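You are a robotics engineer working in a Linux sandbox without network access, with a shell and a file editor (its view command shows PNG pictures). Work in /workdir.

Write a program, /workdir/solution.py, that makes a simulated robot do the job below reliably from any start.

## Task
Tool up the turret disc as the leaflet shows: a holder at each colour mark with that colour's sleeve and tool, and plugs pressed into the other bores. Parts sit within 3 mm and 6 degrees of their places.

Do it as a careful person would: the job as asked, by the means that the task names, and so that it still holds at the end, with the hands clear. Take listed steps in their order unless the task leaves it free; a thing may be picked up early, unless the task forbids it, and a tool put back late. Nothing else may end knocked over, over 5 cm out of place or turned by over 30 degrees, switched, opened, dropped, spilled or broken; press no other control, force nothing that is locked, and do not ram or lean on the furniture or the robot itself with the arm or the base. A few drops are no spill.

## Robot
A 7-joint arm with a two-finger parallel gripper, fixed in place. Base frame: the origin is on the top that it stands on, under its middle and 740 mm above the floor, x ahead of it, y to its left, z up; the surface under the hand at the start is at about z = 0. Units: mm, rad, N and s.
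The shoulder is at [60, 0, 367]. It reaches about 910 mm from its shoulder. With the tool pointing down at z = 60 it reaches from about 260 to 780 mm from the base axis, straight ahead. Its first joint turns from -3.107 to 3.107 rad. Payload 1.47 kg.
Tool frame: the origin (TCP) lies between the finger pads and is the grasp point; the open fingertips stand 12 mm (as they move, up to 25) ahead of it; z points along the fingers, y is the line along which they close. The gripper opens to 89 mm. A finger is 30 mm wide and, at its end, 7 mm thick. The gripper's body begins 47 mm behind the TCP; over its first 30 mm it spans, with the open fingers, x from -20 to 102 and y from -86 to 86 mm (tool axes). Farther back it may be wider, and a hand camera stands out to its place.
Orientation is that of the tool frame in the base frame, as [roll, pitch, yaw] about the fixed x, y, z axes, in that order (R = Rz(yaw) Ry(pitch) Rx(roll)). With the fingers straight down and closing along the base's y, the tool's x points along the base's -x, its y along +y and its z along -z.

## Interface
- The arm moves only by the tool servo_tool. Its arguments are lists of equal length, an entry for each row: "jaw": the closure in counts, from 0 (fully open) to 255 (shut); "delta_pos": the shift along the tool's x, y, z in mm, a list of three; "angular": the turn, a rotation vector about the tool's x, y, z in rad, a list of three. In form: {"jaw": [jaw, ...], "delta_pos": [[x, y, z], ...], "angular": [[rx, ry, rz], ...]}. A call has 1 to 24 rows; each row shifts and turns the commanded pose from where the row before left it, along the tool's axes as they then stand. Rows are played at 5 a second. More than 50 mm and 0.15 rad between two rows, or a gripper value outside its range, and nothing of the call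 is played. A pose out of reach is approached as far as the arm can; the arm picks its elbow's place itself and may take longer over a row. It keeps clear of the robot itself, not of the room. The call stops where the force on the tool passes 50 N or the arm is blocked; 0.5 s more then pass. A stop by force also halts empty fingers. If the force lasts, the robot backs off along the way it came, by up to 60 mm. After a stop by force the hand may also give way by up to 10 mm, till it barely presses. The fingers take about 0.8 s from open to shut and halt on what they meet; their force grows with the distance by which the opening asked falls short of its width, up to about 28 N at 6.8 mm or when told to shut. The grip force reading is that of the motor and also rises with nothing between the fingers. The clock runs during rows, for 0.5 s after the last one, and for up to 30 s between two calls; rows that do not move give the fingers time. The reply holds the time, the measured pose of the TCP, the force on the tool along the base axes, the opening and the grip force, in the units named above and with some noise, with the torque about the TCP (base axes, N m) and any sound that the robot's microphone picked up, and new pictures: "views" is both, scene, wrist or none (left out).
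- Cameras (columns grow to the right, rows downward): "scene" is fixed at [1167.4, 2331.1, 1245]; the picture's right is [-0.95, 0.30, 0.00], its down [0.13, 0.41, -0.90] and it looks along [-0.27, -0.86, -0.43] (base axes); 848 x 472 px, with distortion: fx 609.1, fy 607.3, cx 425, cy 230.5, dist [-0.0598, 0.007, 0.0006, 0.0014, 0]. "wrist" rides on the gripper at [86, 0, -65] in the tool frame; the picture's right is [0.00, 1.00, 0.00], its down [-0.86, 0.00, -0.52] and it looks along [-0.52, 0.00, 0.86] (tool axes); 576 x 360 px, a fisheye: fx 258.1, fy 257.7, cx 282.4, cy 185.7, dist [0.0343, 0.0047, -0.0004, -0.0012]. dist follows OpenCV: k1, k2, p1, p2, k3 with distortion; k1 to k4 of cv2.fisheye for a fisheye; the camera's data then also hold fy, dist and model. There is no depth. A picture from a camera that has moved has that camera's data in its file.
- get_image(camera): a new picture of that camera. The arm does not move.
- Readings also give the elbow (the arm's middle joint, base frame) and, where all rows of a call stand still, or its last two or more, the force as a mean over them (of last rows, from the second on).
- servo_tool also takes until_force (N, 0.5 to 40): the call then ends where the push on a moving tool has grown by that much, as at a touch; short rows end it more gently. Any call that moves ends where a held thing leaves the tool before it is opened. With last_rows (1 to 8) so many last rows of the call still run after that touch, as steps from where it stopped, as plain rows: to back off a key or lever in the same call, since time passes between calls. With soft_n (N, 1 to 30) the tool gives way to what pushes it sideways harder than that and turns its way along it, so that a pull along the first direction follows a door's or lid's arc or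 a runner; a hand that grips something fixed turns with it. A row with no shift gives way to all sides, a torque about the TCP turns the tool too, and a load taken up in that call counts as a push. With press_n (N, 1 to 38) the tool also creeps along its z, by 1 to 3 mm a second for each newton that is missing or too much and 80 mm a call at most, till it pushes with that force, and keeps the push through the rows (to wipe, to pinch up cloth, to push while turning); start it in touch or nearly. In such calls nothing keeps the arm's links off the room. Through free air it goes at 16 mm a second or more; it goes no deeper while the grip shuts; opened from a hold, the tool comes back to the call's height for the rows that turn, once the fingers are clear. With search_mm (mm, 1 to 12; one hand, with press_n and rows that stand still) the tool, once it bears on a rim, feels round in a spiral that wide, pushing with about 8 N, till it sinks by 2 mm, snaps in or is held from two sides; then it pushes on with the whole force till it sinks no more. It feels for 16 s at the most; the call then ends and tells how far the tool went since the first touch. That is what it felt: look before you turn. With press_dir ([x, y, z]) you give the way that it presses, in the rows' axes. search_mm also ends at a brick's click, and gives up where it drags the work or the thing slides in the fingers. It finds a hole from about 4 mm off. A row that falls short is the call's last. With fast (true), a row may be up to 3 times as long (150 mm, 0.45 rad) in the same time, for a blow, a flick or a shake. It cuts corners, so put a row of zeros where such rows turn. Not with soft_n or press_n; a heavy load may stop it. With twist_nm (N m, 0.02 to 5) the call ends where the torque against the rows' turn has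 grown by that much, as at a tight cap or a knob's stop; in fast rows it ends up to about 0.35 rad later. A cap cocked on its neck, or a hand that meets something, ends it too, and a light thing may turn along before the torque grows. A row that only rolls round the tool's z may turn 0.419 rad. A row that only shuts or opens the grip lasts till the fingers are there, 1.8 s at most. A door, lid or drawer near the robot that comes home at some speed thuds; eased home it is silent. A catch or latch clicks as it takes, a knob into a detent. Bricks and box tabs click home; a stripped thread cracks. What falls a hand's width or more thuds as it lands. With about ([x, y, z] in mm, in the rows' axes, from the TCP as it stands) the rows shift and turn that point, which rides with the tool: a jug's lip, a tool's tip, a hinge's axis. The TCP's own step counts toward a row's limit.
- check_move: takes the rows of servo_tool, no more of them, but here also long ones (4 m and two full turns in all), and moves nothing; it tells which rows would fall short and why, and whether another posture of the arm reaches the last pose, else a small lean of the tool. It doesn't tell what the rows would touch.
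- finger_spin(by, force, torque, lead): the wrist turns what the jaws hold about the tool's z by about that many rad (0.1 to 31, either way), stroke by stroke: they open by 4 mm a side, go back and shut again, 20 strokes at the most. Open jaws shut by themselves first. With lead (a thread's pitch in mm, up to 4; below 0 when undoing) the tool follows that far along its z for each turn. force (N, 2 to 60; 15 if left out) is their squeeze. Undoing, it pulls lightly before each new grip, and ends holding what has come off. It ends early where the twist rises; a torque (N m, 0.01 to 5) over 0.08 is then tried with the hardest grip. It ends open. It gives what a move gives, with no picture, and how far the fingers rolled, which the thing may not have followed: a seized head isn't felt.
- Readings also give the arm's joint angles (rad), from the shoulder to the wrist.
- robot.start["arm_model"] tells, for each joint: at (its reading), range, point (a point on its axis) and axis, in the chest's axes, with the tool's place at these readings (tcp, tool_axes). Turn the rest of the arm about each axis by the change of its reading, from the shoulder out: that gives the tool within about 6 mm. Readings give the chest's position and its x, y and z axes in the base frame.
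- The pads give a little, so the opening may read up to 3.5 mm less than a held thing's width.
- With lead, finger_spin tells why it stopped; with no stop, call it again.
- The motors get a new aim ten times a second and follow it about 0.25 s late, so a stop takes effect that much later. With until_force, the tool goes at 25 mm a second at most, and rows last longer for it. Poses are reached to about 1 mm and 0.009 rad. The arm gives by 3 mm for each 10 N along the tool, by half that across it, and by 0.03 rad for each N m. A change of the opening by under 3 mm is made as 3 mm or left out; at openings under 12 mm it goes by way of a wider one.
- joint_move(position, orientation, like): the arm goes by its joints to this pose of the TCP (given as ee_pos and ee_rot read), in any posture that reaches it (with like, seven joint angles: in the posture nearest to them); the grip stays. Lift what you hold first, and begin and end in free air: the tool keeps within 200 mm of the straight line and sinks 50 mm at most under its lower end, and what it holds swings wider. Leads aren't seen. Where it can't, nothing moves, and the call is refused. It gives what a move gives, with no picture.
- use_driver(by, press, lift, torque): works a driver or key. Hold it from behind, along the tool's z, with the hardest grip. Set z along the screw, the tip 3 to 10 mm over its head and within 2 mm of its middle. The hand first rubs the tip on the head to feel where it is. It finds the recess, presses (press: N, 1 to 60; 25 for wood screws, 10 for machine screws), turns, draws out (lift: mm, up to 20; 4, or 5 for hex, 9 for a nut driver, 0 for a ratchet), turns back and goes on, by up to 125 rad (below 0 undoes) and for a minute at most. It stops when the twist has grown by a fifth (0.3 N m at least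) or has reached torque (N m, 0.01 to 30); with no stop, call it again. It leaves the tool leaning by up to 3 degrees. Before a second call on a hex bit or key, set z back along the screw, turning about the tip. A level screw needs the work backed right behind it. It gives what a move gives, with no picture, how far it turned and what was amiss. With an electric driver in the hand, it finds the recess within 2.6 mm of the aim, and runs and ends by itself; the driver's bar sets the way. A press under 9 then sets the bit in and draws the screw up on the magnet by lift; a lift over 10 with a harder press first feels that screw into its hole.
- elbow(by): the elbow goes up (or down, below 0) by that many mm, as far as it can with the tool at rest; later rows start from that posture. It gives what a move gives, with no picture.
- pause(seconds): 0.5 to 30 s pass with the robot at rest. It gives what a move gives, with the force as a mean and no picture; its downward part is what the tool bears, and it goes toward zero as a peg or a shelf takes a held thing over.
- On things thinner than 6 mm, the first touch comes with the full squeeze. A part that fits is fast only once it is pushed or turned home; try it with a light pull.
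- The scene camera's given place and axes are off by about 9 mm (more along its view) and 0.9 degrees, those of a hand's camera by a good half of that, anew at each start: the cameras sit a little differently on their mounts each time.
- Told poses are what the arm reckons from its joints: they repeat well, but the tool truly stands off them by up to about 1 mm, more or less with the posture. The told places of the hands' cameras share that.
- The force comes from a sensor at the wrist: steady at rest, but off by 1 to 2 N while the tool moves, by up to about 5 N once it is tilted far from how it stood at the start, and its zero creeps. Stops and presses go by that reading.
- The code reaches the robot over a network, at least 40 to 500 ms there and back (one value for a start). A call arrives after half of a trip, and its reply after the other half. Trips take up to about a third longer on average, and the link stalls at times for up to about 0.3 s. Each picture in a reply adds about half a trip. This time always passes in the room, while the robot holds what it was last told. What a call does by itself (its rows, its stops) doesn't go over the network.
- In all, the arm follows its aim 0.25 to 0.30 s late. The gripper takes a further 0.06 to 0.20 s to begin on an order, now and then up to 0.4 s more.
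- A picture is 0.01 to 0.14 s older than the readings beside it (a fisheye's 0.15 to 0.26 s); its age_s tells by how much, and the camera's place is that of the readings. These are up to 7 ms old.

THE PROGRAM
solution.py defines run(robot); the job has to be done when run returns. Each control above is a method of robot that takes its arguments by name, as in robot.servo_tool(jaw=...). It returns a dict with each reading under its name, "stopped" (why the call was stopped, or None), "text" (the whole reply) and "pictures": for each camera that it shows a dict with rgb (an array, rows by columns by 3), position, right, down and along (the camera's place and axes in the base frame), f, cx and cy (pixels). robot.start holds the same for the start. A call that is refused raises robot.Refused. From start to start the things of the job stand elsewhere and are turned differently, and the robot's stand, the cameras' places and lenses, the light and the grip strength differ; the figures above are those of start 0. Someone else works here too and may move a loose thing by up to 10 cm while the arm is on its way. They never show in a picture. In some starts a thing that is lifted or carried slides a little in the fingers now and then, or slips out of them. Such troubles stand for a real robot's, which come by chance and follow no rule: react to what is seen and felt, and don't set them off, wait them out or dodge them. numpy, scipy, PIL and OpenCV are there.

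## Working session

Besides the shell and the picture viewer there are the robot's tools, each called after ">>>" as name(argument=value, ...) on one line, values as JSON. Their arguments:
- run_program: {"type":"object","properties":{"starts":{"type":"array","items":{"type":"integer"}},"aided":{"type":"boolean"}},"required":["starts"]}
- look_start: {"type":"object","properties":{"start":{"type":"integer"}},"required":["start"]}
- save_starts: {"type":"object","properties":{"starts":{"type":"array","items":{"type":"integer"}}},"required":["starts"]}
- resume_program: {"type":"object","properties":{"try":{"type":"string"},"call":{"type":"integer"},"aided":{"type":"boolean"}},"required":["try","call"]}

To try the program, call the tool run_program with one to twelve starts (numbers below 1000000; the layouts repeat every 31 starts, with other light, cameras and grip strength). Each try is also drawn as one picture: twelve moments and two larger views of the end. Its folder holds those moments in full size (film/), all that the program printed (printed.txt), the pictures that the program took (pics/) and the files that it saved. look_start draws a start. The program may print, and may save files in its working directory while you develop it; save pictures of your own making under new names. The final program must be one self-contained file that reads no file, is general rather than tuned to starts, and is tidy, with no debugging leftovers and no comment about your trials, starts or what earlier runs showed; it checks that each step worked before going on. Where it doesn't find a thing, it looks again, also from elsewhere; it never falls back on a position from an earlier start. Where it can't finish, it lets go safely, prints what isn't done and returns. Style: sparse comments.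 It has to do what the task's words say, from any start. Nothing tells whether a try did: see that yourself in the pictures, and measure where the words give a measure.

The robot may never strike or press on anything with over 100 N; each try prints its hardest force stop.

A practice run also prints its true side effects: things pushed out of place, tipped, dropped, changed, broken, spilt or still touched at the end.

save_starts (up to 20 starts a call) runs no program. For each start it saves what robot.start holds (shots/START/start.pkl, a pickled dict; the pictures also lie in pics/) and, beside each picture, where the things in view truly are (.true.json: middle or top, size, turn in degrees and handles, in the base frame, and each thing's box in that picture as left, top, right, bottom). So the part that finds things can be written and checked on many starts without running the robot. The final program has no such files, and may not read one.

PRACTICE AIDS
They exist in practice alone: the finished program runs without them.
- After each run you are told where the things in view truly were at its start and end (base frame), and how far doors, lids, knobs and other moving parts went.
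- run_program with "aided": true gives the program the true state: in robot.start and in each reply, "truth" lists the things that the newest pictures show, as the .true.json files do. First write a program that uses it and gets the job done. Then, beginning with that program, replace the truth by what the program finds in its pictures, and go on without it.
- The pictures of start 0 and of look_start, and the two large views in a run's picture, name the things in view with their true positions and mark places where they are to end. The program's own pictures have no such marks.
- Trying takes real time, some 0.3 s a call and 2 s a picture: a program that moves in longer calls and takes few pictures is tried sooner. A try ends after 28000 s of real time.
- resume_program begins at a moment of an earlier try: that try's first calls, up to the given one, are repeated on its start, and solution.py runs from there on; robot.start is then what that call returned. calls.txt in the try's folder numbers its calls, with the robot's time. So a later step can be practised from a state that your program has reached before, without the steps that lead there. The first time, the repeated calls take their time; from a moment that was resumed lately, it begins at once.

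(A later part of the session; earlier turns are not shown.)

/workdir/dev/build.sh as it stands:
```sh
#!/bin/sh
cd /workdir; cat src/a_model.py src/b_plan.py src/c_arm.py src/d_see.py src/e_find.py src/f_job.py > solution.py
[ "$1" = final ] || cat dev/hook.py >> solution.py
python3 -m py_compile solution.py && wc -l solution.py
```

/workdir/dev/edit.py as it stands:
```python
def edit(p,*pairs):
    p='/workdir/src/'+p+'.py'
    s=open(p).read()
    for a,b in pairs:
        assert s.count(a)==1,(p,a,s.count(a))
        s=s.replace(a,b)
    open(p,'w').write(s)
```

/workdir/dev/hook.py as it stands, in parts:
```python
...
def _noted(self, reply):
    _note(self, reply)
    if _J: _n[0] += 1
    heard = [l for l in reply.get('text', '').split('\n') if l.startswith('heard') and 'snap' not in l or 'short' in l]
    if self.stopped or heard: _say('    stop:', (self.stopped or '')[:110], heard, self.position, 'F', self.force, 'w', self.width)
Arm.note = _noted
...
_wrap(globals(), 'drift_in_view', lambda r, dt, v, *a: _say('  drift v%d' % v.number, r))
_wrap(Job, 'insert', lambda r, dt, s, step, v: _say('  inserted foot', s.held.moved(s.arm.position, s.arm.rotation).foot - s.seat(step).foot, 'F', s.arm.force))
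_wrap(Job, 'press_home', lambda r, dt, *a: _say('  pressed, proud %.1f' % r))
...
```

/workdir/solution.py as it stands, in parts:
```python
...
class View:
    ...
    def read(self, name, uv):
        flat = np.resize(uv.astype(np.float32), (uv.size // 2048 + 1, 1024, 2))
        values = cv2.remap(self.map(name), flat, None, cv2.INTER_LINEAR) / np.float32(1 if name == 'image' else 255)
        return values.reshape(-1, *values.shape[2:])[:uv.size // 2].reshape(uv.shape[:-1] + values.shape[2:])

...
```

```bash
cd /workdir; cat src/b_plan.py
```

```text
# ---------------------------------------------------------------- planning

@dataclass
class Grasp:
    held: Part          # in the tool frame
    cost: float


@dataclass
class Reach:
    """A pose of the hand at a part, with its posture, its opening and its straight ways out."""
    position: np.ndarray
    rotation: np.ndarray
    joints: np.ndarray
    width: float
    lift: float
    out: np.ndarray
    away: np.ndarray
    cost: float


def pad_overlap(held):
    kind = held.kind
    s = np.arange(kind.grip[0] + 0.25, kind.grip[1], 0.5)
    x, _, z = held.at(s[:, None]).T
    tip = tip_reach(kind.girth)
    return 0.5 * np.count_nonzero((np.abs(x) < 14) & (z < tip - 1) & (z > tip - 38))


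def shortfall(held):
    """How far short of its seat a held part is when the fingers come down on the mouth."""
    kind = held.kind
    corners = np.array([[x, 0, tip_reach(kind.girth)] for x in (-15, 15)])
    return max(0.0, kind.mouth_z - kind.seat_z + 1.0 - ((corners - held.foot) @ held.axis).min())


@lru_cache(None)
def grasps_for(kind, by_shank=False):
    """Grasps, the best first. Those by the shank only serve to shift a part."""
    if by_shank:
        kind = replace(kind, grip=kind.sections[0][:2])
    tip, (g0, g1) = tip_reach(kind.girth), kind.grip
    wanted = min(g1 - g0 - 3, 22)
    if kind.group == 'tool':
        places = (12, 27, 42) if by_shank else (g1 - 14, max(g0 + 12, 0.55 * kind.length))
        spots = [(s, depth) for s in places for depth in (3.5, 12)]
    else:
        spots = [((g0 + g1) / 2, depth) for depth in ((7, 14) if kind.group == 'holder' else (3.5, 7))]
    leans = np.radians([0, 4, 8, 12, 17, 23, 30, 37, 45, 53, 62, 75, 90, 110, 120, 135])
    grasps = []
    for lean in np.concatenate([leans, -leans[1:]]):
        axis = np.array([np.sin(lean), 0, -np.cos(lean)])
        for s, depth in spots + ([(g0 + 3, 3.5)] if kind.group == 'plug' and abs(lean) > 2 else []):
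            for x in (0, 6, -6, 10, -10):
                held = Part(kind, np.array([x, 0, tip - depth]) - s * axis, axis)
                overlap, points = pad_overlap(held), held.points()
                if overlap < 0.55 * wanted or points[np.abs(points[:, 0]) < 32, 2].min(initial=0) < -42:
                    continue
                cost = (x / 7) ** 2 + 4 * max(0, 1 - overlap / wanted)
                if not by_shank:
                    seen_end_on = 0.45 < lean < 1.2
                    grasps.append(Grasp(held, cost + 3.5 * abs(lean) + 0.12 * shortfall(held) + seen_end_on))
                elif clearance(hand_points(kind.girth, 5)[None], held.solids()[1:])[0] > 1.5:
                    grasps.append(Grasp(held, cost + 3.5 * abs(held.axis[2]) + 12))
    return sorted(grasps, key=lambda g: g.cost)


def hand_poses(held, part, rolls):
    """The poses of the hand that put a held part where part is, rolled about its axis."""
    x = unit(np.cross([0, 1, 0], held.axis))
    inner = np.column_stack([x, np.cross(held.axis, x), held.axis])
    R = frame_about(part.axis) @ turn(np.outer(rolls, UP)) @ inner.T
    return part.foot - R @ held.foot, R


def nearest_pose(held, part, rotation):
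    """The pose of the hand, turned least from rotation, that puts a held part where part is."""
    axis = rotation @ held.axis
    R = turn(unit(np.cross(axis, part.axis)) * angle_between(axis, part.axis)) @ rotation
    return part.head - R @ held.head, R


@lru_cache(None)
def pushing_poses(radius, top):
    """Poses of the shut hand that bear, along x, on a part at the origin with that radius and height, and their costs."""
    tilts = [0 * UP] + [size * way for size in (0.25, 0.5, 0.8) for way in heading(np.arange(8) * np.pi / 4)]
    poses = []
    for quarter, skew, tilt, offset in product(range(4), (0, -0.3, 0.3), tilts, (0, -6, 6)):
        R = turn(tilt) @ hand_down(quarter * np.pi / 2 + skew)
        position = [0, offset, 0] - tip_reach(0) * R[:, 2]
        x, y, z = (hand_points(0, 4) @ R.T + position).T
        for rise in np.array([3, 7, 11.5]) - z.min():
            if z[np.abs(y) < 2.5].min(initial=np.inf) + rise < 1.1 * radius:
                cost = 3 * abs(skew) + 3 * np.linalg.norm(tilt) + 0.1 * rise + 0.2 * abs(offset) - quarter % 2
                poses.append((position + [-x[z + rise < top + 3].max(initial=0), 0, rise], R, cost))
    return [np.array(column) for column in zip(*poses)]


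def crowding(room):
    return 12 * np.maximum(0, 1 - room / 9) ** 2 + 0.03 * np.maximum(0, 25 - room)


class Planner:
    def __init__(self, kinematics):
        self.kin, self.shunned = kinematics, np.zeros((0, 7))

    def shun(self, *postures):
        self.shunned = np.vstack([self.shunned, *postures])

    def arm_room(self, q, solids):
        centres, radii = self.kin.balls(q)
        own = np.minimum(clearance(centres[:, 8:], COLUMN, radius=radii[8:] - 10), self.kin.own_room(q))
        return np.minimum(clearance(centres, solids + STAND + [BENCH], radius=radii), own)

    def hand_room(self, positions, rotations, width, solids, held=None, spacing=6):
        points = hand_points(int(round(width)), spacing)
        if held is not None:
            points = np.concatenate([points, held.points()])
        return clearance(placed(points, positions, rotations), solids + STAND + COLUMN)

    def postures(self, positions, rotations, solids):
        """The easiest clear posture for each pose and its cost, which is infinite where there is none."""
        seeds = self.kin.seeds(positions, rotations)
        n, k = seeds.shape[:2]
        q, ok = self.kin.inverse(positions.repeat(k, 0), rotations.repeat(k, 0), seeds.reshape(-1, 7))
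        room = self.arm_room(q, solids)
        failures = (np.abs(q[:, None] - self.shunned).max(2) < 0.4).sum(1)
        cost = np.where(ok & (room > 3), self.kin.strain(q) + 0.5 * crowding(room) + 3 * failures, np.inf).reshape(n, k)
        return q.reshape(n, k, 7)[np.arange(n), cost.argmin(1)], cost.min(1)

    def clearest(self, position, rotation, ways, width, solids, held=None, left=None):
        """The clearest of some straight ways, which are in order of preference, and the room along it."""
        steps = np.array([5, 11, 20, 30, 41, BACK_OFF])[:, None]
        R = np.tile(rotation, (len(steps), 1, 1))
        best = (-np.inf, UP, 0)
        for way in ways:
            room = self.hand_room(position + steps * way, R, width, solids, held).min()
            if left is not None:
                gaps = self.hand_room(position + steps * way, R, width, left.solids())
                room = min(room, 3 * gaps.min(), gaps[-1])
            if room - 2 * (1 - way[2]) > best[0]:
                best = (room - 2 * (1 - way[2]), way, room)
            if room > 9:
                break
        return best[1:]

    def ways_out(self, position, rotation, width, solids, held, lift):
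        """The way of the empty hand, the way on with the lifted part, and the least room."""
        side, shut = unit(np.cross(rotation[:, 1], UP)), held.kind.girth
        above = np.cross(side, rotation[:, 1])
        back = np.arctan2(-rotation[:, 2] @ side, -rotation[:, 2] @ above)
        slants = dict.fromkeys(np.round([0, 0.5 * back, back, 1.6 * back, 0.2, -0.2, 0.45, -0.45], 1))
        ways = [np.cos(a) * above + np.sin(a) * side for a in slants]
        out, empty = self.clearest(position, rotation, ways, width, solids, left=held.moved(position, rotation))
        rise = np.linspace(0, lift, 5)[:, None] * UP
        rising = self.hand_room(position + rise, np.tile(rotation, (5, 1, 1)), shut, solids).min()
        if min(empty, rising) <= 1:
            return out, UP, 0
        ways = [UP] + [np.cos(a) * UP + np.sin(a) * heading(k * np.pi / 6) for a in (0.4, 1.0) for k in range(12)]
        away, loaded = self.clearest(position + lift * UP, rotation, ways, shut, solids, held)
        return out, away, min(empty, rising, loaded + 2)

    def reach(self, held, part, solids, lift, budget=np.inf, support=()):
        """The best way to have the hand at a part, or None. It may come very near the supporting solids."""
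        positions, R = hand_poses(held, part, np.radians(np.arange(0, 360, 5 if abs(part.axis[2]) > 0.96 else 10)))
        keep = (R[:, 2, 2] < 0.15) & (np.abs(R[:, 2, 1]) < 0.66)
        widths = held.kind.girth + np.array([7, 14])
        for spacing in (16, 5):
            positions, R = positions[keep], R[keep]
            if not len(R):
                return None
            low = clearance(placed(hand_points(int(widths[0]), 16), positions, R), [BENCH, *support])
            room = self.hand_room(positions, R, widths[0], solids, spacing=spacing)
            room = np.minimum(room, np.where(low > 0.7, 3 * low + 6, 0))
            keep = (room > 1) & (crowding(room) < budget)
        positions, R, room = positions[keep], R[keep], room[keep]
        if not len(R):
            return None
        joints, strain = self.postures(positions, R, solids)
        slope, best = np.abs(R[:, 2, 1]), None
        strain += 6 * slope
        for k in np.argsort(strain + crowding(room))[:8]:
            if strain[k] + crowding(room[k]) >= budget:
                break
            width = widths[int(room[k] > 11 + 25 * slope[k])]
            out, away, free = self.ways_out(positions[k], R[k], width, solids, held, lift)
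            cost = strain[k] + crowding(min(free, room[k]))
            if free > 1 and cost < budget:
                ends = positions[k] + [lift * UP, lift * UP + BACK_OFF * away, BACK_OFF * out]
                q, ok = self.kin.inverse(ends, R[k], np.tile(joints[k], (3, 1)), 20, 0)
                cost += 0.5 * crowding(self.arm_room(q, solids).min()) + self.kin.lock(np.vstack([q, joints[k]])).max()
                if ok.all() and cost < budget:
                    best, budget = Reach(positions[k], R[k], joints[k], width, lift, out, away, cost), cost
        return best

    def stroke(self, part, spot, shove, solids):
        """The best pose from which the shut fingertips can push a spot of a part by shove, or None."""
        way, points = unit(shove), part.points() - spot
        rear = -(points @ way)[np.abs(points @ np.cross(UP, way)) < 24].min()
        positions, R, cost = pushing_poses(part.kind.radius, round(points[:, 2].max()))
        frame = np.column_stack([way, np.cross(UP, way), UP])
        positions, R, room = spot + positions @ frame.T - (rear + 6) * way, frame @ R, np.full(len(R), 30.0)
        stages = [(0, 0, 30), (1, 0, 30), (0.5, 0, 30)] + [(share, 0, 8) for share in np.linspace(0, 1, 8)]
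        for share, back, spacing in stages + list(product((0, 1), (25, BACK_OFF), [8])):
            at = positions + share * shove - back * R[:, :, 2]
            room = np.minimum(room, self.hand_room(at, R, 0, solids, spacing=spacing))
            keep = np.flatnonzero(room > 2.5)
            keep = keep[np.argsort((cost + crowding(room))[keep])[:200 if share == 0.5 else None]]
            positions, R, cost, room = positions[keep], R[keep], cost[keep], room[keep]
            if not len(R):
                return None
        joints, strain = self.postures(positions, R, solids)
        cost = cost + crowding(room) + strain
        for share, back in ((1, 0), (0, BACK_OFF), (1, BACK_OFF)):
            q, ok = self.kin.inverse(positions + share * shove - back * R[:, :, 2], R, joints, 20, 0)
            cost += np.where(ok, 0.5 * crowding(self.arm_room(q, solids)), np.inf)
        k = cost.argmin()
        return Reach(positions[k], R[k], joints[k], 0, 0, -R[k, :, 2], UP, cost[k]) if cost[k] < 20 else None

    def room_at(self, q, width, held, solids):
        positions, R = self.kin.forward(q)[:2]
        return np.minimum(self.hand_room(positions, R, width, solids + [BENCH], held, 16), self.arm_room(q, solids) + 12)

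    def stopovers(self, q):
        position, R = (a[0] for a in self.kin.forward(q[None])[:2])
        base = self.kin.points[0] * [1, 1, 0]
        outward, radius = unit((position - base) * [1, 1, 0]), np.hypot(*(position - base)[:2])
        inward = np.clip(radius, 330, 520) - radius
        spots = np.array([position + rise * UP + share * inward * outward
                          for rise in (45, 110, 200, 300) for share in (0, 0.4, 1)])
        lifted, ok = self.kin.inverse(spots, R, np.tile(q, (len(spots), 1)), 25, 0)
        plain = [[np.arctan2(outward[1], outward[0]), shoulder, 0, 2.0, 0, 1.14 - shoulder, roll]
                 for shoulder in (-0.15, -0.5) for roll in (0, q[6])]
        return [*lifted[ok], *np.clip(plain, self.kin.low + 0.05, self.kin.high - 0.05)]

    def route(self, start, goal, width, held, solids):
        """Postures that lead from start to goal on straight joint paths. Near its ends a route may have less room."""
        def is_clear(a, b):
            q = np.linspace(a, b, int(np.abs(b - a).max() / 0.025) + 2)
            places = self.kin.forward(q)[0]
            gaps = places[:, None] - end_places
            needed = np.minimum((end_room - 1.5 + 0.08 * np.linalg.norm(gaps, axis=2)).min(1), margin)
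            floor = np.minimum((end_places[:, 2] - 15 + np.hypot(gaps[..., 0], gaps[..., 1])).min(1), cruise)
            return (margin < 20 or (places[:, 2] > floor).all()) and (self.room_at(q, width, held, solids) >= needed).all()

        nodes, cruise = np.array([start, goal]), 125 + (0 if held is None else max(held.foot[2], 0))
        end_places, end_room = self.kin.forward(nodes)[0], self.room_at(nodes, width, held, solids)
        scatter = np.random.default_rng(0).normal(0, 0.3, (3, 60, 7))
        for attempt, margin in enumerate((20, 20, 12, 8, 5)):
            if attempt == 1:
                nodes = np.array([start, goal] + self.stopovers(start) + self.stopovers(goal))
            elif attempt:
                more = np.clip(np.resize(nodes, (60, 7)) + scatter[attempt - 2], self.kin.low + 0.05, self.kin.high - 0.05)
                nodes = np.concatenate([nodes, more[self.room_at(more, width, held, solids) > margin]])
            path = shortest_path(nodes, is_clear)
            if path:
                return nodes[path[1:]]
        raise NoWay('there is no clear way for the arm')


def shortest_path(nodes, is_clear):
    """From the first posture to the second, testing only the links that would be used."""
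    cost = np.abs((nodes[:, None] - nodes) * [1.5, 2, 1, 1.5, 0.7, 0.7, 0.4]).sum(2) + 0.3
    passed = set()
    for _ in range(600):
        before = dijkstra(cost, indices=0, return_predecessors=True)[1]
        if before[1] < 0:
            break
        path = [1]
        while path[0]:
            path.insert(0, before[path[0]])
        for i, j in zip(path, path[1:]):
            if (i, j) not in passed and not is_clear(nodes[i], nodes[j]):
                cost[i, j] = cost[j, i] = np.inf
                break
            passed.add((i, j))
        else:
            return path
    return None
```

```bash
cd /workdir; sed -n 1,112p src/d_see.py; sed -n 158,264p src/d_see.py; sed -n 88,370p src/e_find.py
```

```text
# ---------------------------------------------------------------- pictures

def ramp(value, zero, one):
    return np.clip((value - zero) / (one - zero), 0, 1)


class Camera:
    """What the pictures of the hand's camera share: the error of its mount and its colour cast."""

    def __init__(self):
        self.mount, self.gain = np.zeros(6), np.ones(3, np.float32)

    def balance(self, views):
        """Scales the colours so that the wooden top has a standard shade."""
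        rgb = np.concatenate([view.smoothed()[:240:3, 90:490:3].reshape(-1, 3) for view in views])
        red, blue = np.log(rgb[:, 0] / rgb[:, 1]), np.log(rgb[:, 2] / rgb[:, 1])
        wood = (red > 0.02) & (red < 0.36) & (red - blue > 0.24) & (red - blue < 0.75) & (rgb[:, 1] > 25)
        if wood.sum() > 500:
            self.gain = (np.exp([0.17, 0, -0.3]) / np.median(rgb[wood], 0)).astype(np.float32)
        for view in views:
            view.maps.clear()


class View:
    def __init__(self, camera, picture, position, rotation, width):
        self.camera, self.lens, self.maps = camera, picture, {}
        self.position, self.rotation, self.width = position, rotation, width
        self.told = np.array([picture['right'], picture['down'], picture['along']], float)

    @property
    def eye(self):
        return self.lens['position'] + self.camera.mount[:3] @ self.told

    def project(self, points):
        q = (points - self.eye) @ self.told.T @ turn(self.camera.mount[3:])
        r = np.hypot(q[..., 0], q[..., 1]) + 1e-9
        t = np.arctan2(r, q[..., 2])
        bent = np.where(t < 1.4, t * np.polyval([*self.lens['dist'][3::-1], 1], t * t), 4) / r
        return q[..., :2] * bent[..., None] * [self.lens['f'], self.lens['fy']] + [self.lens['cx'], self.lens['cy']]

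    def smoothed(self):
        return cv2.GaussianBlur(self.lens['rgb'].astype(np.float32), (0, 0), 0.6) + 2

    def map(self, name):
        if name not in self.maps:
            if name == 'image':
                self.maps[name] = self.smoothed() * self.camera.gain
            else:
                shares = self.open_field() if name == 'open' else likeness(self.map('image'), name)
                self.maps[name] = np.round(255 * shares).astype(np.uint8)
        return self.maps[name]

    def open_field(self):
        rows, columns = np.indices(self.lens['rgb'].shape[:2])
        inside = (np.hypot(columns - self.lens['cx'], rows - self.lens['cy']) < 1.09 * self.lens['f']).astype(np.uint8)
        for piece in hand_pieces(self.width)[:FINGER_PIECES + 2]:
            uv = self.project(surface_points(piece, 12) @ self.rotation.T + self.position)
            cv2.fillConvexPoly(inside, cv2.convexHull(uv.round().astype(np.int32)), 0)
        return cv2.erode(inside, np.ones((7, 7), np.uint8), borderValue=0)

    def read(self, name, uv):
        flat = np.resize(uv.astype(np.float32), (uv.size // 2048 + 1, 1024, 2))
        values = cv2.remap(self.map(name), flat, None, cv2.INTER_LINEAR) / np.float32(1 if name == 'image' else 255)
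        return values.reshape(-1, *values.shape[2:])[:uv.size // 2].reshape(uv.shape[:-1] + values.shape[2:])

    def sees(self, points, solids=(), inset=1.5):
        seen = self.read('open', self.project(points)) > 0.5
        for solid in solids:
            seen[seen] = ~solid.hides(points[seen], self.eye, inset)
        return seen

    def edges(self, points, tangents, span):
        """For points on an outline: the likeliest edge across it, the direction across, and the edge's weight."""
        uv = self.project(points)
        along = unit(self.project(points + 0.2 * tangents) - uv)
        across = along[:, ::-1] * [1, -1]
        s = np.arange(-span - 1.5, span + 1.6, 0.5)
        line = uv[:, None] + s[:, None] * across[:, None]
        profile = np.mean([self.read('image', line + k * along[:, None]) for k in (-1, 0, 1)], 0)
        step = profile[:, 2:] - profile[:, :-2]
        slope = np.linalg.norm(step, axis=2) / np.sqrt(profile[:, 1:-1].mean(2) + 0.2)
        before, peak, after, s = slope[:, :-2], slope[:, 1:-1], slope[:, 2:], s[2:-2]
        merit = np.where((peak >= before) & (peak > after), np.sqrt(peak) * np.exp(-0.5 * (s / span) ** 2), 0)
        pick = np.arange(len(uv)), merit.argmax(1)
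        offset = s[pick[1]] + 0.25 * (after - before)[pick] / np.maximum((2 * peak - before - after)[pick], 1e-6)
        weight = ramp(peak[pick], 0.035, 0.13) * (merit[pick] > 0)
        return uv + np.clip(offset, -span, span)[:, None] * across, across, weight


def likeness(image, name):
    """How well each pixel has a named colour, from 0 to 1."""
    red, green, blue = np.moveaxis(np.log(cv2.GaussianBlur(image, (0, 0), 0.7) + 0.03), 2, 0)
    warm, light = red - blue, (red + green + blue) / 3
    if name == 'red':
        return ramp(red - np.maximum(green, blue), 0.36, 0.6) * ramp(red, -1.1, -0.7)
    if name == 'green':
        return ramp(green - np.maximum(red, blue), 0.06, 0.22) * ramp(green, -1.6, -1.2)
    if name == 'blue':
        return ramp(blue - np.maximum(red, green), 0.18, 0.4) * ramp(blue, -1.4, -1.0)
    if name == 'yellow':
        return ramp(green - blue, 0.48, 0.72) * ramp(red - green, 0.42, 0.3) * ramp(green, -1.0, -0.6)
    if name == 'wood':
        return ramp(np.abs(warm - 0.47), 0.22, 0.13) * ramp(np.abs(red - green - 0.17), 0.13, 0.07) * ramp(green, -1.4, -1)
    if name == 'pale':
        return ramp(np.abs(warm - 0.1), 0.22, 0.12) * ramp(light, -0.5, -0.2)
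    if name == 'white':
        return ramp(np.abs(warm - 0.02), 0.1, 0.055) * ramp(light, -1.0, 0)
    return np.maximum(ramp(light, -0.8, -1.1), ramp(warm, 0.1, 0) * ramp(light, 0.1, -0.2)) * ramp(np.abs(red - green), 0.25, 0.15)


# ---------------------------------------------------------------- the disc

@dataclass
class Disc:
    pose: np.ndarray    # x, y and the direction of bore 0
    marks: dict         # colour: number of its bore

    def spot(self, number, radius=BORE_CIRCLE, z=DISC_TOP):
        return np.array([*self.pose[:2], z]) + radius * heading(self.pose[2] - number * np.pi / 4)

    def outline(self, bores=range(8)):
        """The rims of the bores and marks, in the disc's own frame."""
        own = Disc(np.zeros(3), self.marks)
        rims = [circle(own.spot(k), UP, 11.0) for k in bores]
        rims += [circle(own.spot(k, MARK_CIRCLE), UP, 7.5) for k in self.marks.values()]
        return [np.concatenate(part) for part in zip(*rims)]


def on_bench(pose, points):
    """Places points by a pose of x, y, yaw and, if given, rise."""
    return points @ turn(pose[2] * UP).T + [pose[0], pose[1], np.sum(pose[3:])]


def ground(centre, half, step, z=0.0):
    ticks = np.arange(-half, half + step / 2, step)
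    x, y = np.meshgrid(centre[0] + ticks, centre[1] + ticks)
    return np.stack([x, y, np.full_like(x, z)], -1)


def shifted(image, steps):
    return cv2.warpAffine(image, np.float32([[1, 0, -steps[0]], [0, 1, -steps[1]]]), image.shape[::-1])


def find_disc(view, step=2.5):
    """Looks for a ring of eight dark bores with the four colour marks inside it."""
    def spots(image, radius):
        return cv2.GaussianBlur(image, (0, 0), 0.5 * radius / step) - cv2.GaussianBlur(image, (0, 0), 1.3 * radius / step)

    grid = ground(view.eye, 450, step, DISC_TOP)
    uv, seen = view.project(grid), view.sees(grid)
    light = np.log(view.read('image', uv).mean(2) + 0.2)
    dark = np.clip(-4 * spots(light, 11), -1, 1) * seen
    paints = {name: 3 * spots(view.read(name, uv), 7.5) * seen for name in ('red', 'green', 'blue')}
    paints['white'] = 4 * spots(light, 7.5) * seen
    best = (0, None)
    for yaw in np.radians(np.arange(0, 45, 3)):
        angles = yaw - np.arange(8) * np.pi / 4
        spokes = heading(angles) / step
        marks = {name: np.array([shifted(paint, MARK_CIRCLE * a) for a in spokes]) for name, paint in paints.items()}
        score = np.mean([shifted(dark, BORE_CIRCLE * a) for a in spokes], 0).clip(0)
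        score *= np.mean([mark.max(0).clip(0, 0.8) for mark in marks.values()], 0)
        at = np.unravel_index(score.argmax(), score.shape)
        numbers = {name: int(mark[:, at[0], at[1]].argmax()) for name, mark in marks.items()}
        if score[at] > best[0] and len(set(numbers.values())) == 4:
            first = numbers['red']
            best = (score[at], Disc(np.array([*grid[at][:2], angles[first]]), {c: (k - first) % 8 for c, k in numbers.items()}))
    return best


def disc_in_view(view, disc):
    """The disc's x, y, yaw and rise as one view shows them, and how well it fits."""
    points, tangents = disc.outline()

    def outline(view, x):
        seen = view.sees(on_bench(x, points))
        return points[seen], tangents[seen]

    return fit_edges([view], outline, on_bench, np.r_[disc.pose, 0], np.array([4, 4, 0.05, 10]), (5, 4, 3, 2))


def sightings_in(views):
    """For each view that shows the disc: the view, a score, the disc and the pixels of some of its points."""
    sightings = []
    for view in views:
        score, disc = find_disc(view)
        if score > 0.4:
            pose, fit = disc_in_view(view, disc)
            if fit > 0.35:
                sightings.append((view, score, disc, view.project(on_bench(pose, disc.outline()[0][::14]))))
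    return sightings


def calibrate(camera, sightings):
    """Finds the disc, and with it the true place of the camera on the hand."""
    if not sightings:
        raise Trouble('the disc is not to be seen')
    disc = max(sightings, key=lambda s: s[1])[2]
    sightings = [s for s in sightings if s[2].marks == disc.marks]
    points, tangents = disc.outline()
    spread = np.array([30, 30, 0.1, 5, 5, 7, 0.008, 0.008, 0.008])

    def put(x, points):
        camera.mount = x[3:]
        return on_bench(x[:3], points)

    def outline(view, x):
        seen = view.sees(put(x, points))
        return points[seen], tangents[seen]

    def misfit(x):
        at = put(x, points[::14])
        return np.concatenate([(view.project(at) - uv).ravel() for view, _, _, uv in sightings] + [x[3:] / spread[3:]])

    rough = least_squares(misfit, np.r_[disc.pose, camera.mount], x_scale=spread, loss='soft_l1').x
    x, _ = fit_edges([s[0] for s in sightings], outline, put, rough, spread / 4, (3, 2, 2))
    camera.mount = x[3:]
    return Disc(x[:3], disc.marks)
# ---------------------------------------------------------------- loose parts

def part_outline(part, eye):
    """The silhouettes and rims of a part that an eye sees, with their tangents."""
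    kind, axis = part.kind, part.axis
    height = (eye - part.foot) @ axis
    toward = eye - part.at(height)
    distance, toward = np.linalg.norm(toward) + 1e-6, unit(toward)
    pointed = kind.group == 'tool'
    rims, pieces = [(kind.length, kind.bore, height > kind.length, False)], []
    for s0, s1, r in kind.sections:
        rims += [(s0, r - 0.4, height < s0, True), (s1, 0 if pointed else r - 0.2, height > s1, True)]
        shown = (s1 - s0) * distance / np.hypot(distance, height)
        s = np.linspace(s0 + 2, s1 - (7 if pointed else 2), int(shown / 2.5))[:, None]
        for side in (-1, 1) if distance > 1.2 * r else ():
            spoke = r / distance * toward + side * np.sqrt(1 - (r / distance) ** 2) * np.cross(axis, toward)
            pieces.append((part.at(s) + r * spoke, np.tile(axis, (len(s), 1))))
    if pointed:
        rims += [(s, kind.radius, False, True) for s in kind.painted]
    for s, r, whole, near_half in rims:
        points, tangents = circle(part.at(s), axis, r, int(2.5 * r) + 1)
        shown = (whole | near_half & ((points - part.at(s)) @ toward > r * r / distance)) & (r > 0)
        pieces.append((points[shown], tangents[shown]))
    points, tangents = (np.concatenate(column) for column in zip(*pieces))
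    shown = ~np.any([solid.hides(points, eye, 0.8) for solid in part.solids()], 0)
    return points[shown], tangents[shown]


def fit_part(part, views, solids, spread, spans, frame=np.eye(3), hinge=None):
    """The part moved onto its edges; spread tells how far it may shift along and turn about the frame's axes."""
    pivot = part.head if hinge is None else part.at(hinge)

    def motion(x):
        R = turn(frame @ x[3:])
        return pivot - R @ pivot + frame @ x[:3], R

    def put(x, points):
        shift, R = motion(x)
        return points @ R.T + shift

    def outline(view, x):
        shift, R = motion(x)
        points, tangents = part_outline(part, (view.eye - shift) @ R)
        seen = view.sees(put(x, points), solids, 0.5)
        return points[seen], tangents[seen]

    x, score = fit_edges(views, outline, put, np.zeros(6), spread, spans)
    fitted = part.moved(*motion(x))
    fitted.score = score
    return fitted


def paint_of(part, views, solids):
    """How much more of its colour the painted stretch has than its surroundings, and in how many views it shows."""
    kind, shares = part.kind, []
    s0, s1 = kind.painted
    bodies = [rod(part.foot, part.axis, max(a, s0), min(b, s1), r) for a, b, r in kind.sections if b > s0]
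    ticks = np.linspace(-1.25, 1.25, 15) * np.hypot(kind.radius, (s1 - s0) / 2)
    plane = np.stack(np.meshgrid(ticks, ticks, [0]), -1).reshape(-1, 3)
    for view in views:
        toward = unit(view.eye - part.head)
        rays = part.head + plane @ frame_about(toward).T - view.eye
        share = 1.2 * kind.radius / np.linalg.norm(part.head - view.eye)
        seen = view.sees(view.eye + (1 - share) * rays, solids)
        painted = np.any([body.hides(view.eye + 2 * rays, view.eye, 0) for body in bodies], 0)
        if (view.eye - part.at(s0)) @ part.axis < 0 < s0:
            painted &= ~rod(part.foot, part.axis, 0, s0, kind.sections[0][2]).hides(view.eye + 2 * rays, view.eye, 0)
        if (seen & painted).sum() > 0.4 * painted.sum() and (seen & ~painted).any():
            colour = view.read(kind.colour, view.project(view.eye + rays))
            shares.append(colour[seen & painted].mean() - colour[seen & ~painted].mean())
    return (float(np.mean(shares)) if shares else 0.0), len(shares)


def colour_spots(kind, views, solids, bench, count):
    """Places where the views agree on the kind's colour, the best first."""
    radius = kind.radius
    grid = ground(bench.mean(0), 800, 5)
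    on_top, spots = inside(bench, grid), []
    near = cv2.dilate(on_top.astype(np.uint8), np.ones((21, 21))) > 0
    for z in (12, 33, 57, 82) if radius > 12 else (8, 20, 33, 45, 57, 74):
        votes = np.zeros(on_top.shape, np.float32)
        votes[near] = mean_likeness(views, kind.colour, grid[near] + z * UP, doubt=0.8)[0]
        likely = votes > 0.04
        votes[likely] = mean_likeness(views, kind.colour, grid[likely] + z * UP, solids, 0.8)[0]
        votes = cv2.GaussianBlur(votes, (0, 0), radius / 11)
        votes -= cv2.morphologyEx(votes, cv2.MORPH_OPEN, np.ones((int(radius / 4) * 2 + 5,) * 2))
        peaks = on_top & (votes == cv2.dilate(votes, np.ones((7, 7)))) & (votes > 0.05)
        spots += list(zip(votes[peaks], grid[peaks] + z * UP))
    cube = np.stack(np.meshgrid(*[np.linspace(-1.2, 1.2, 7)] * 3), -1).reshape(-1, 3)
    kernel, chosen = np.exp(-(cube ** 2).sum(1)), []
    for _, spot in sorted(spots, key=lambda s: -s[0])[:8 * count]:
        for _ in range(4):
            weights = kernel * mean_likeness(views, kind.colour, spot + radius * cube, solids)[0] ** 3
            spot = spot + radius * (weights @ cube) / (weights.sum() + 1e-6)
        apart = all(np.linalg.norm(spot - other) > radius for other in chosen)
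        if apart and spot[2] > 0 and clearance(spot[None, None], solids)[0] > 0.3 * radius:
            chosen.append(spot)
    return chosen[:count]


def plausible(part, solids):
    """Whether a part rests on something and, but for its shank, stays out of other things."""
    kind, points = part.kind, part.points()
    shank = kind.mouth_z - kind.seat_z if part.upright else -1
    core = part.at(np.linspace(max(shank, 0) + 6, kind.length - 3, 8)[:, None])
    free = np.concatenate([core, points[(points - part.foot) @ part.axis > shank]])
    return points[:, 2].min() > -5 and clearance(points[None], solids + [BENCH])[0] < 4 and clearance(free[None], solids)[0] > -5.5


def settled(part, solids):
    """An upright part at the height of what it stands on or in."""
    ring = circle(part.foot * [1, 1, 0], UP, 9, 8)[0][:, None]
    levels = [z for z in (0, 4, 10, RACK_TOP, DISC_TOP)
              if np.abs(clearance(ring + (z + 1) * UP, solids + [BENCH]) - 1).min() < 0.1]
    levels += [RACK_FLOOR] * (RACK_TOP in levels) + [part.kind.seat_z] * (DISC_TOP in levels)
    rise = min((z - part.foot[2] for z in levels), key=abs, default=0.0)
    return part.moved(rise * UP * (abs(rise) < 7), np.eye(3))


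def laid_flat(part):
    """A part that lies or stands on its head on a level top, in the pose in which it rests there, or None."""
    kind = part.kind
    rise, height = (0.105, kind.sections[0][2] - 0.5) if kind.group == 'sleeve' else (0, kind.radius)
    for level in (0, RACK_TOP, DISC_TOP):
        if part.axis[2] < -0.98 and abs(part.at(kind.length)[2] - level) < 3:
            return Part(kind, part.head * [1, 1, 0] + (level + kind.length) * UP, -UP)
        if abs(part.axis[2] - rise) * kind.length < 6 and abs(part.head[2] - level - height - rise * kind.middle) < 3 + height / 10:
            axis = unit(unit(part.axis * [1, 1, 0]) + rise * UP)
            return Part(kind, (part.head - kind.middle * axis) * [1, 1, 0] + (level + height) * UP, axis)
    return None


def judged(part, views, solids):
    """The part with a score that also reckons with its colour and its footing."""
    paint, count = paint_of(part, views, solids)
    coloured = 1.0 if part.kind.group == 'tool' else ramp(paint, 0.08, 0.3) * (0.5 if count < 2 < len(views) else 1)
    return Part(part.kind, part.foot, part.axis, (part.score + 0.25 * paint) * coloured * plausible(part, solids))


def stands_out(part, views, solids):
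    """Whether views from aside show the upper end of a tool, which an empty bore resembles from above."""
    if part.kind.group != 'tool':
        return True
    aside = [view for view in views if unit(view.eye - part.head)[2] < 0.95]
    stub = rod(part.foot, part.axis, 0, part.kind.painted[0] + 6, part.kind.radius + 2)
    return fit_part(part, aside, solids + [stub], [0.6, 0.6, 0, 0.01, 0.01, 0], (3, 2)).score > 0.33


def in_sight(spot, eye, solids):
    points = circle(spot, UP, 12, 12)[0]
    hidden = np.any([solid.hides(points, eye, 0) for solid in solids], 0)
    return hidden.mean() < 0.3


def nearest_views(spot, views, solids, count=7):
    return sorted((v for v in views if v.sees(spot[None], solids)[0]), key=lambda v: np.linalg.norm(v.eye - spot))[:count]


def refit(part, views, solids):
    """A part that should be within a few millimetres of where it was."""
    flat = laid_flat(part)
    spread = [0, 0, 0, 0] if part.upright else [0, 0, 0, 0.12] if flat else [0.7, 0.03, 0.03, 0.12]
    return judged(fit_part(flat or part, views, solids, [2.5, 2.5, *spread], (7, 5, 3, 2, 2)), views, solids)


def upright_at(kind, spot, views, solids):
    fits = []
    for rise in (0, -8, 6):
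        part = fit_part(Part(kind, spot + (rise - kind.middle) * UP), views, solids, [5, 5, 5, 0, 0, 0], (6, 4, 3, 2))
        fits.append(judged(fit_part(settled(part, solids), views, solids, [2, 2, 0, 0, 0, 0], (2, 2)), views, solids))
    return max(fits, key=lambda part: part.score)


def best_fits(guesses, views, solids, count, sway, spans):
    fits = [fit_part(guess, views, solids, [4, 4, 3, sway, sway, sway], spans) for guess in guesses]
    fits = sorted(fits, key=lambda part: -part.score)[:60]
    return sorted((judged(fit, views[:5], solids) for fit in fits), key=lambda part: -part.score)[:count]


def toppled_at(kind, spot, views, solids):
    """The best fit of a part that lies, leans or stands on its head."""
    step = 9 if kind.group == 'tool' else 16
    axes = [np.cos(rise) * heading(yaw) + np.sin(rise) * UP for rise in np.radians(step * np.arange(-80 // step + 1, 80 // step + 1))
            for yaw in np.arange(0, 2 * np.pi, np.radians(step) / np.cos(rise))] + [-UP]
    parts = [Part(kind, spot - kind.middle * axis, axis) for axis in axes]
    gaps = clearance(np.array([part.points() for part in parts]), solids + [BENCH])
    parts = [part.moved(-0.7 * gap * UP, np.eye(3)) for part, gap in zip(parts, gaps) if abs(gap) < 0.6 * kind.radius + 4]
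    parts = best_fits(best_fits(parts, views[:4], solids, 16, 0.05, (5,)), views, solids, 5, 0.1, (5, 3))
    if parts and kind.group == 'tool':
        slid = [Part(kind, parts[0].at(s) - kind.middle * way, way) for way in (parts[0].axis, -parts[0].axis)
                for s in np.arange(-20, kind.length + 20, 5)]
        parts += best_fits(slid, views, solids, 3, 0.03, (5, 3))
    parts = best_fits(parts, views, solids, 1, 0.1, (3, 2, 2))
    if parts and laid_flat(parts[0]):
        return refit(parts[0], views, solids)
    return parts[0] if parts else Part(kind, spot)


def part_at(kind, spot, views, solids):
    """The best fit of a part whose colour is at the spot."""
    views = nearest_views(spot, views, solids)
    upright = upright_at(kind, spot, views, solids)
    if upright.score > max(kind.sure, 0.72):
        return upright
    toppled = toppled_at(kind, spot, views, solids)
    return toppled if toppled.score > upright.score + (0.2 if toppled.upright else 0.04) else upright


def find_parts(kind, count, views, solids, bench, merit):
    found = []
    for spot in colour_spots(kind, views, solids, bench, count + 8):
        others = solids + solids_of(found)
        if sum(merit(part) > 0.65 for part in found) < count and clearance(spot[None, None], others)[0] > 0.3 * kind.radius:
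            part = part_at(kind, spot, views, others)
            if part.score > 0.2:
                found.append(part)
    return sorted(found, key=merit, reverse=True)[:count]


def find_racked_tools(kinds, rack, views, solids):
    """The tools that stand in the rack, whichever way round that is."""
    choices = []
    for yaw in (rack[2], rack[2] + np.pi):
        guesses = [Part(kind, on_bench([*rack[:2], yaw], np.array([*TOOL_HOLES[kind.name], RACK_FLOOR]))) for kind in kinds]
        choices.append([])
        for guess in guesses:
            others = solids + solids_of(guesses, guess)
            near = nearest_views(guess.head, views, others)
            tool = refit(guess, near, others)
            if tool.score > 0.4 and stands_out(tool, near, others):
                choices[-1].append(tool)
    return max(choices, key=lambda tools: sum(tool.score for tool in tools))


# ---------------------------------------------------------------- close work

def held_in_view(view, held, slides):
    """A held part, in the tool frame, as a view shows it. It can only have slid down or turned between the pads."""
    hinge = np.clip((15 * UP - held.foot) @ held.axis, *held.kind.grip)
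    down = unit(-UP @ view.rotation * [1, 0, 1])
    frame = view.rotation @ np.column_stack([np.cross([0, 1, 0], down), [0, 1, 0], down])

    def fit(guess, slide, tilt, spans):
        spread = [0.25, 0.4, slide, 0.004, tilt, 0.004]
        part = fit_part(guess.moved(view.position, view.rotation), [view], (), spread, spans, frame, hinge)
        part.score += 0.25 * paint_of(part, [view], ())[0] - 0.4 * angle_between(part.axis, view.rotation @ held.axis)
        return in_tool(part, view.position, view.rotation)

    best = fit(held, 1.2, 0.012, (5, 3, 2, 2))
    if best.score < 0.8:
        pivot, tilts = held.at(hinge), turn(np.outer([-0.3, -0.15, -0.06, 0, 0.06, 0.15, 0.3], [0, 1, 0]))
        guesses = [held.moved(pivot - R @ pivot + s * down, R) for s in slides for R in tilts]
        guesses = sorted((fit(guess, 2, 0.03, (6, 4)) for guess in guesses), key=lambda part: -part.score)
        slid = max((fit(guess, 2, 0.03, (3, 2, 2)) for guess in guesses[:5]), key=lambda part: part.score)
        if slid.score > best.score + 0.1:
            best = slid
    return best


def find_lodged(seat, views, solids):
    """The part that stands in a bore, home or not, or None."""
    kind = seat.kind
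    fits = [fit_part(seat.moved(rise * UP, np.eye(3)), views, solids, [0.4, 0.4, 3, 0.01, 0.01, 0], (5, 3, 2))
            for rise in np.arange(0, kind.mouth_z - kind.seat_z - 4, 6)]
    fits = [judged(fit, views, solids) for fit in fits]
    best = max(fits, key=lambda fit: fit.score + 0.08 * (fit is fits[0]))
    centred = np.hypot(*(best.head - seat.head)[:2]) < 3
    return best if best.score > 0.3 and centred and stands_out(best, views, solids) else None


def drift_in_view(view, disc, seated, solids, spot):
    """How far from its reckoned place a spot on the disc appears, going by the rims and the seated parts."""
    taken = {bore for _, bore in seated}
    rims, tangents = disc.outline([k for k in range(8) if k not in taken])
    pieces = [(on_bench(disc.pose, rims), tangents @ turn(disc.pose[2] * UP).T)]
    pieces += [part_outline(part, view.eye) for part in seated.values()]
    points, tangents = (np.concatenate(column) for column in zip(*pieces))
    seen = view.sees(points, solids)
    x, score = fit_edges([view], lambda *_: (points[seen] - spot, tangents[seen]), lambda x, p: spot + on_bench(x, p),
                         np.zeros(4), [1.5, 1.5, 0.006, 0.8], (5, 3, 2, 2))
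    return x[[0, 1, 3]] * (score > 0.3)
```

```bash
cd /workdir; dev/build.sh final; python3 - <<'E'
import ast,re
src=open('/workdir/solution.py').read(); t=ast.parse(src)
names=set()
for n in ast.walk(t):
    if isinstance(n,(ast.FunctionDef,ast.ClassDef)): names.add(n.name)
    if isinstance(n,ast.Name) and isinstance(n.ctx,ast.Store): names.add(n.id)
    if isinstance(n,ast.Attribute) and isinstance(n.ctx,ast.Store): names.add(n.attr)
    if isinstance(n,ast.alias): names.add(n.asname or n.name)
    if isinstance(n,ast.arg): names.add(n.arg)
print([n for n in names if len(re.findall(r'\b'+n+r'\b',src))<2])
# unused locals and arguments
for f in ast.walk(t):
    if isinstance(f,ast.FunctionDef):
        st={n.id for n in ast.walk(f) if isinstance(n,ast.Name) and isinstance(n.ctx,ast.Store)}|{a.arg for a in f.args.args}
        ld={n.id for n in ast.walk(f) if isinstance(n,ast.Name) and isinstance(n.ctx,ast.Load)}
        if st-ld-{'_'}: print(f.name,st-ld-{'_'})
at={n.attr for n in ast.walk(t) if isinstance(n,ast.Attribute) and isinstance(n.ctx,ast.Store)}-{n.attr for n in ast.walk(t) if isinstance(n,ast.Attribute) and isinstance(n.ctx,ast.Load)}
print(at, max(len(l) for l in src.split('\n')))
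E
```

```text
1971 solution.py
['run', 'gaussian_filter1d']
lock {'self'}
hand_room {'self'}
{'force'} 133
```

```bash
cd /workdir/dev; cat > e3.py <<'E'
from edit import edit
edit('a_model',("from scipy.ndimage import gaussian_filter1d\n",""))
edit('c_arm',("        self.force = np.array(reply.get('mean force') or reply['contact_force'], float)\n",""))
E
python e3.py; sed -i "s/self\.force/np.array(reply['contact_force'])/; s/s\.arm\.force/s.arm.reply['contact_force']/" hook.py; grep -n "force" hook.py hook_lay.py | cut -c1-160; cd ..; dev/build.sh final; grep -c "DEV HOOKS" solution.py; cp solution.py dev/sol_024.py; cp -r src dev/src_024
```

```text
hook.py:35:    if self.stopped or heard: _say('    stop:', (self.stopped or '')[:110], heard, self.position, 'F', np.array(reply['contact_force']), 'w', self.wi
hook.py:53:_wrap(Job, 'insert', lambda r, dt, s, step, v: _say('  inserted foot', s.held.moved(s.arm.position, s.arm.rotation).foot - s.seat(step).foot, 'F', s.
hook.py:63:_wrap(Arm, 'press', lambda r, dt, s, *a, **k: _say('    press', a, k, s.position, 'F', s.force))
1969 solution.py
0
```

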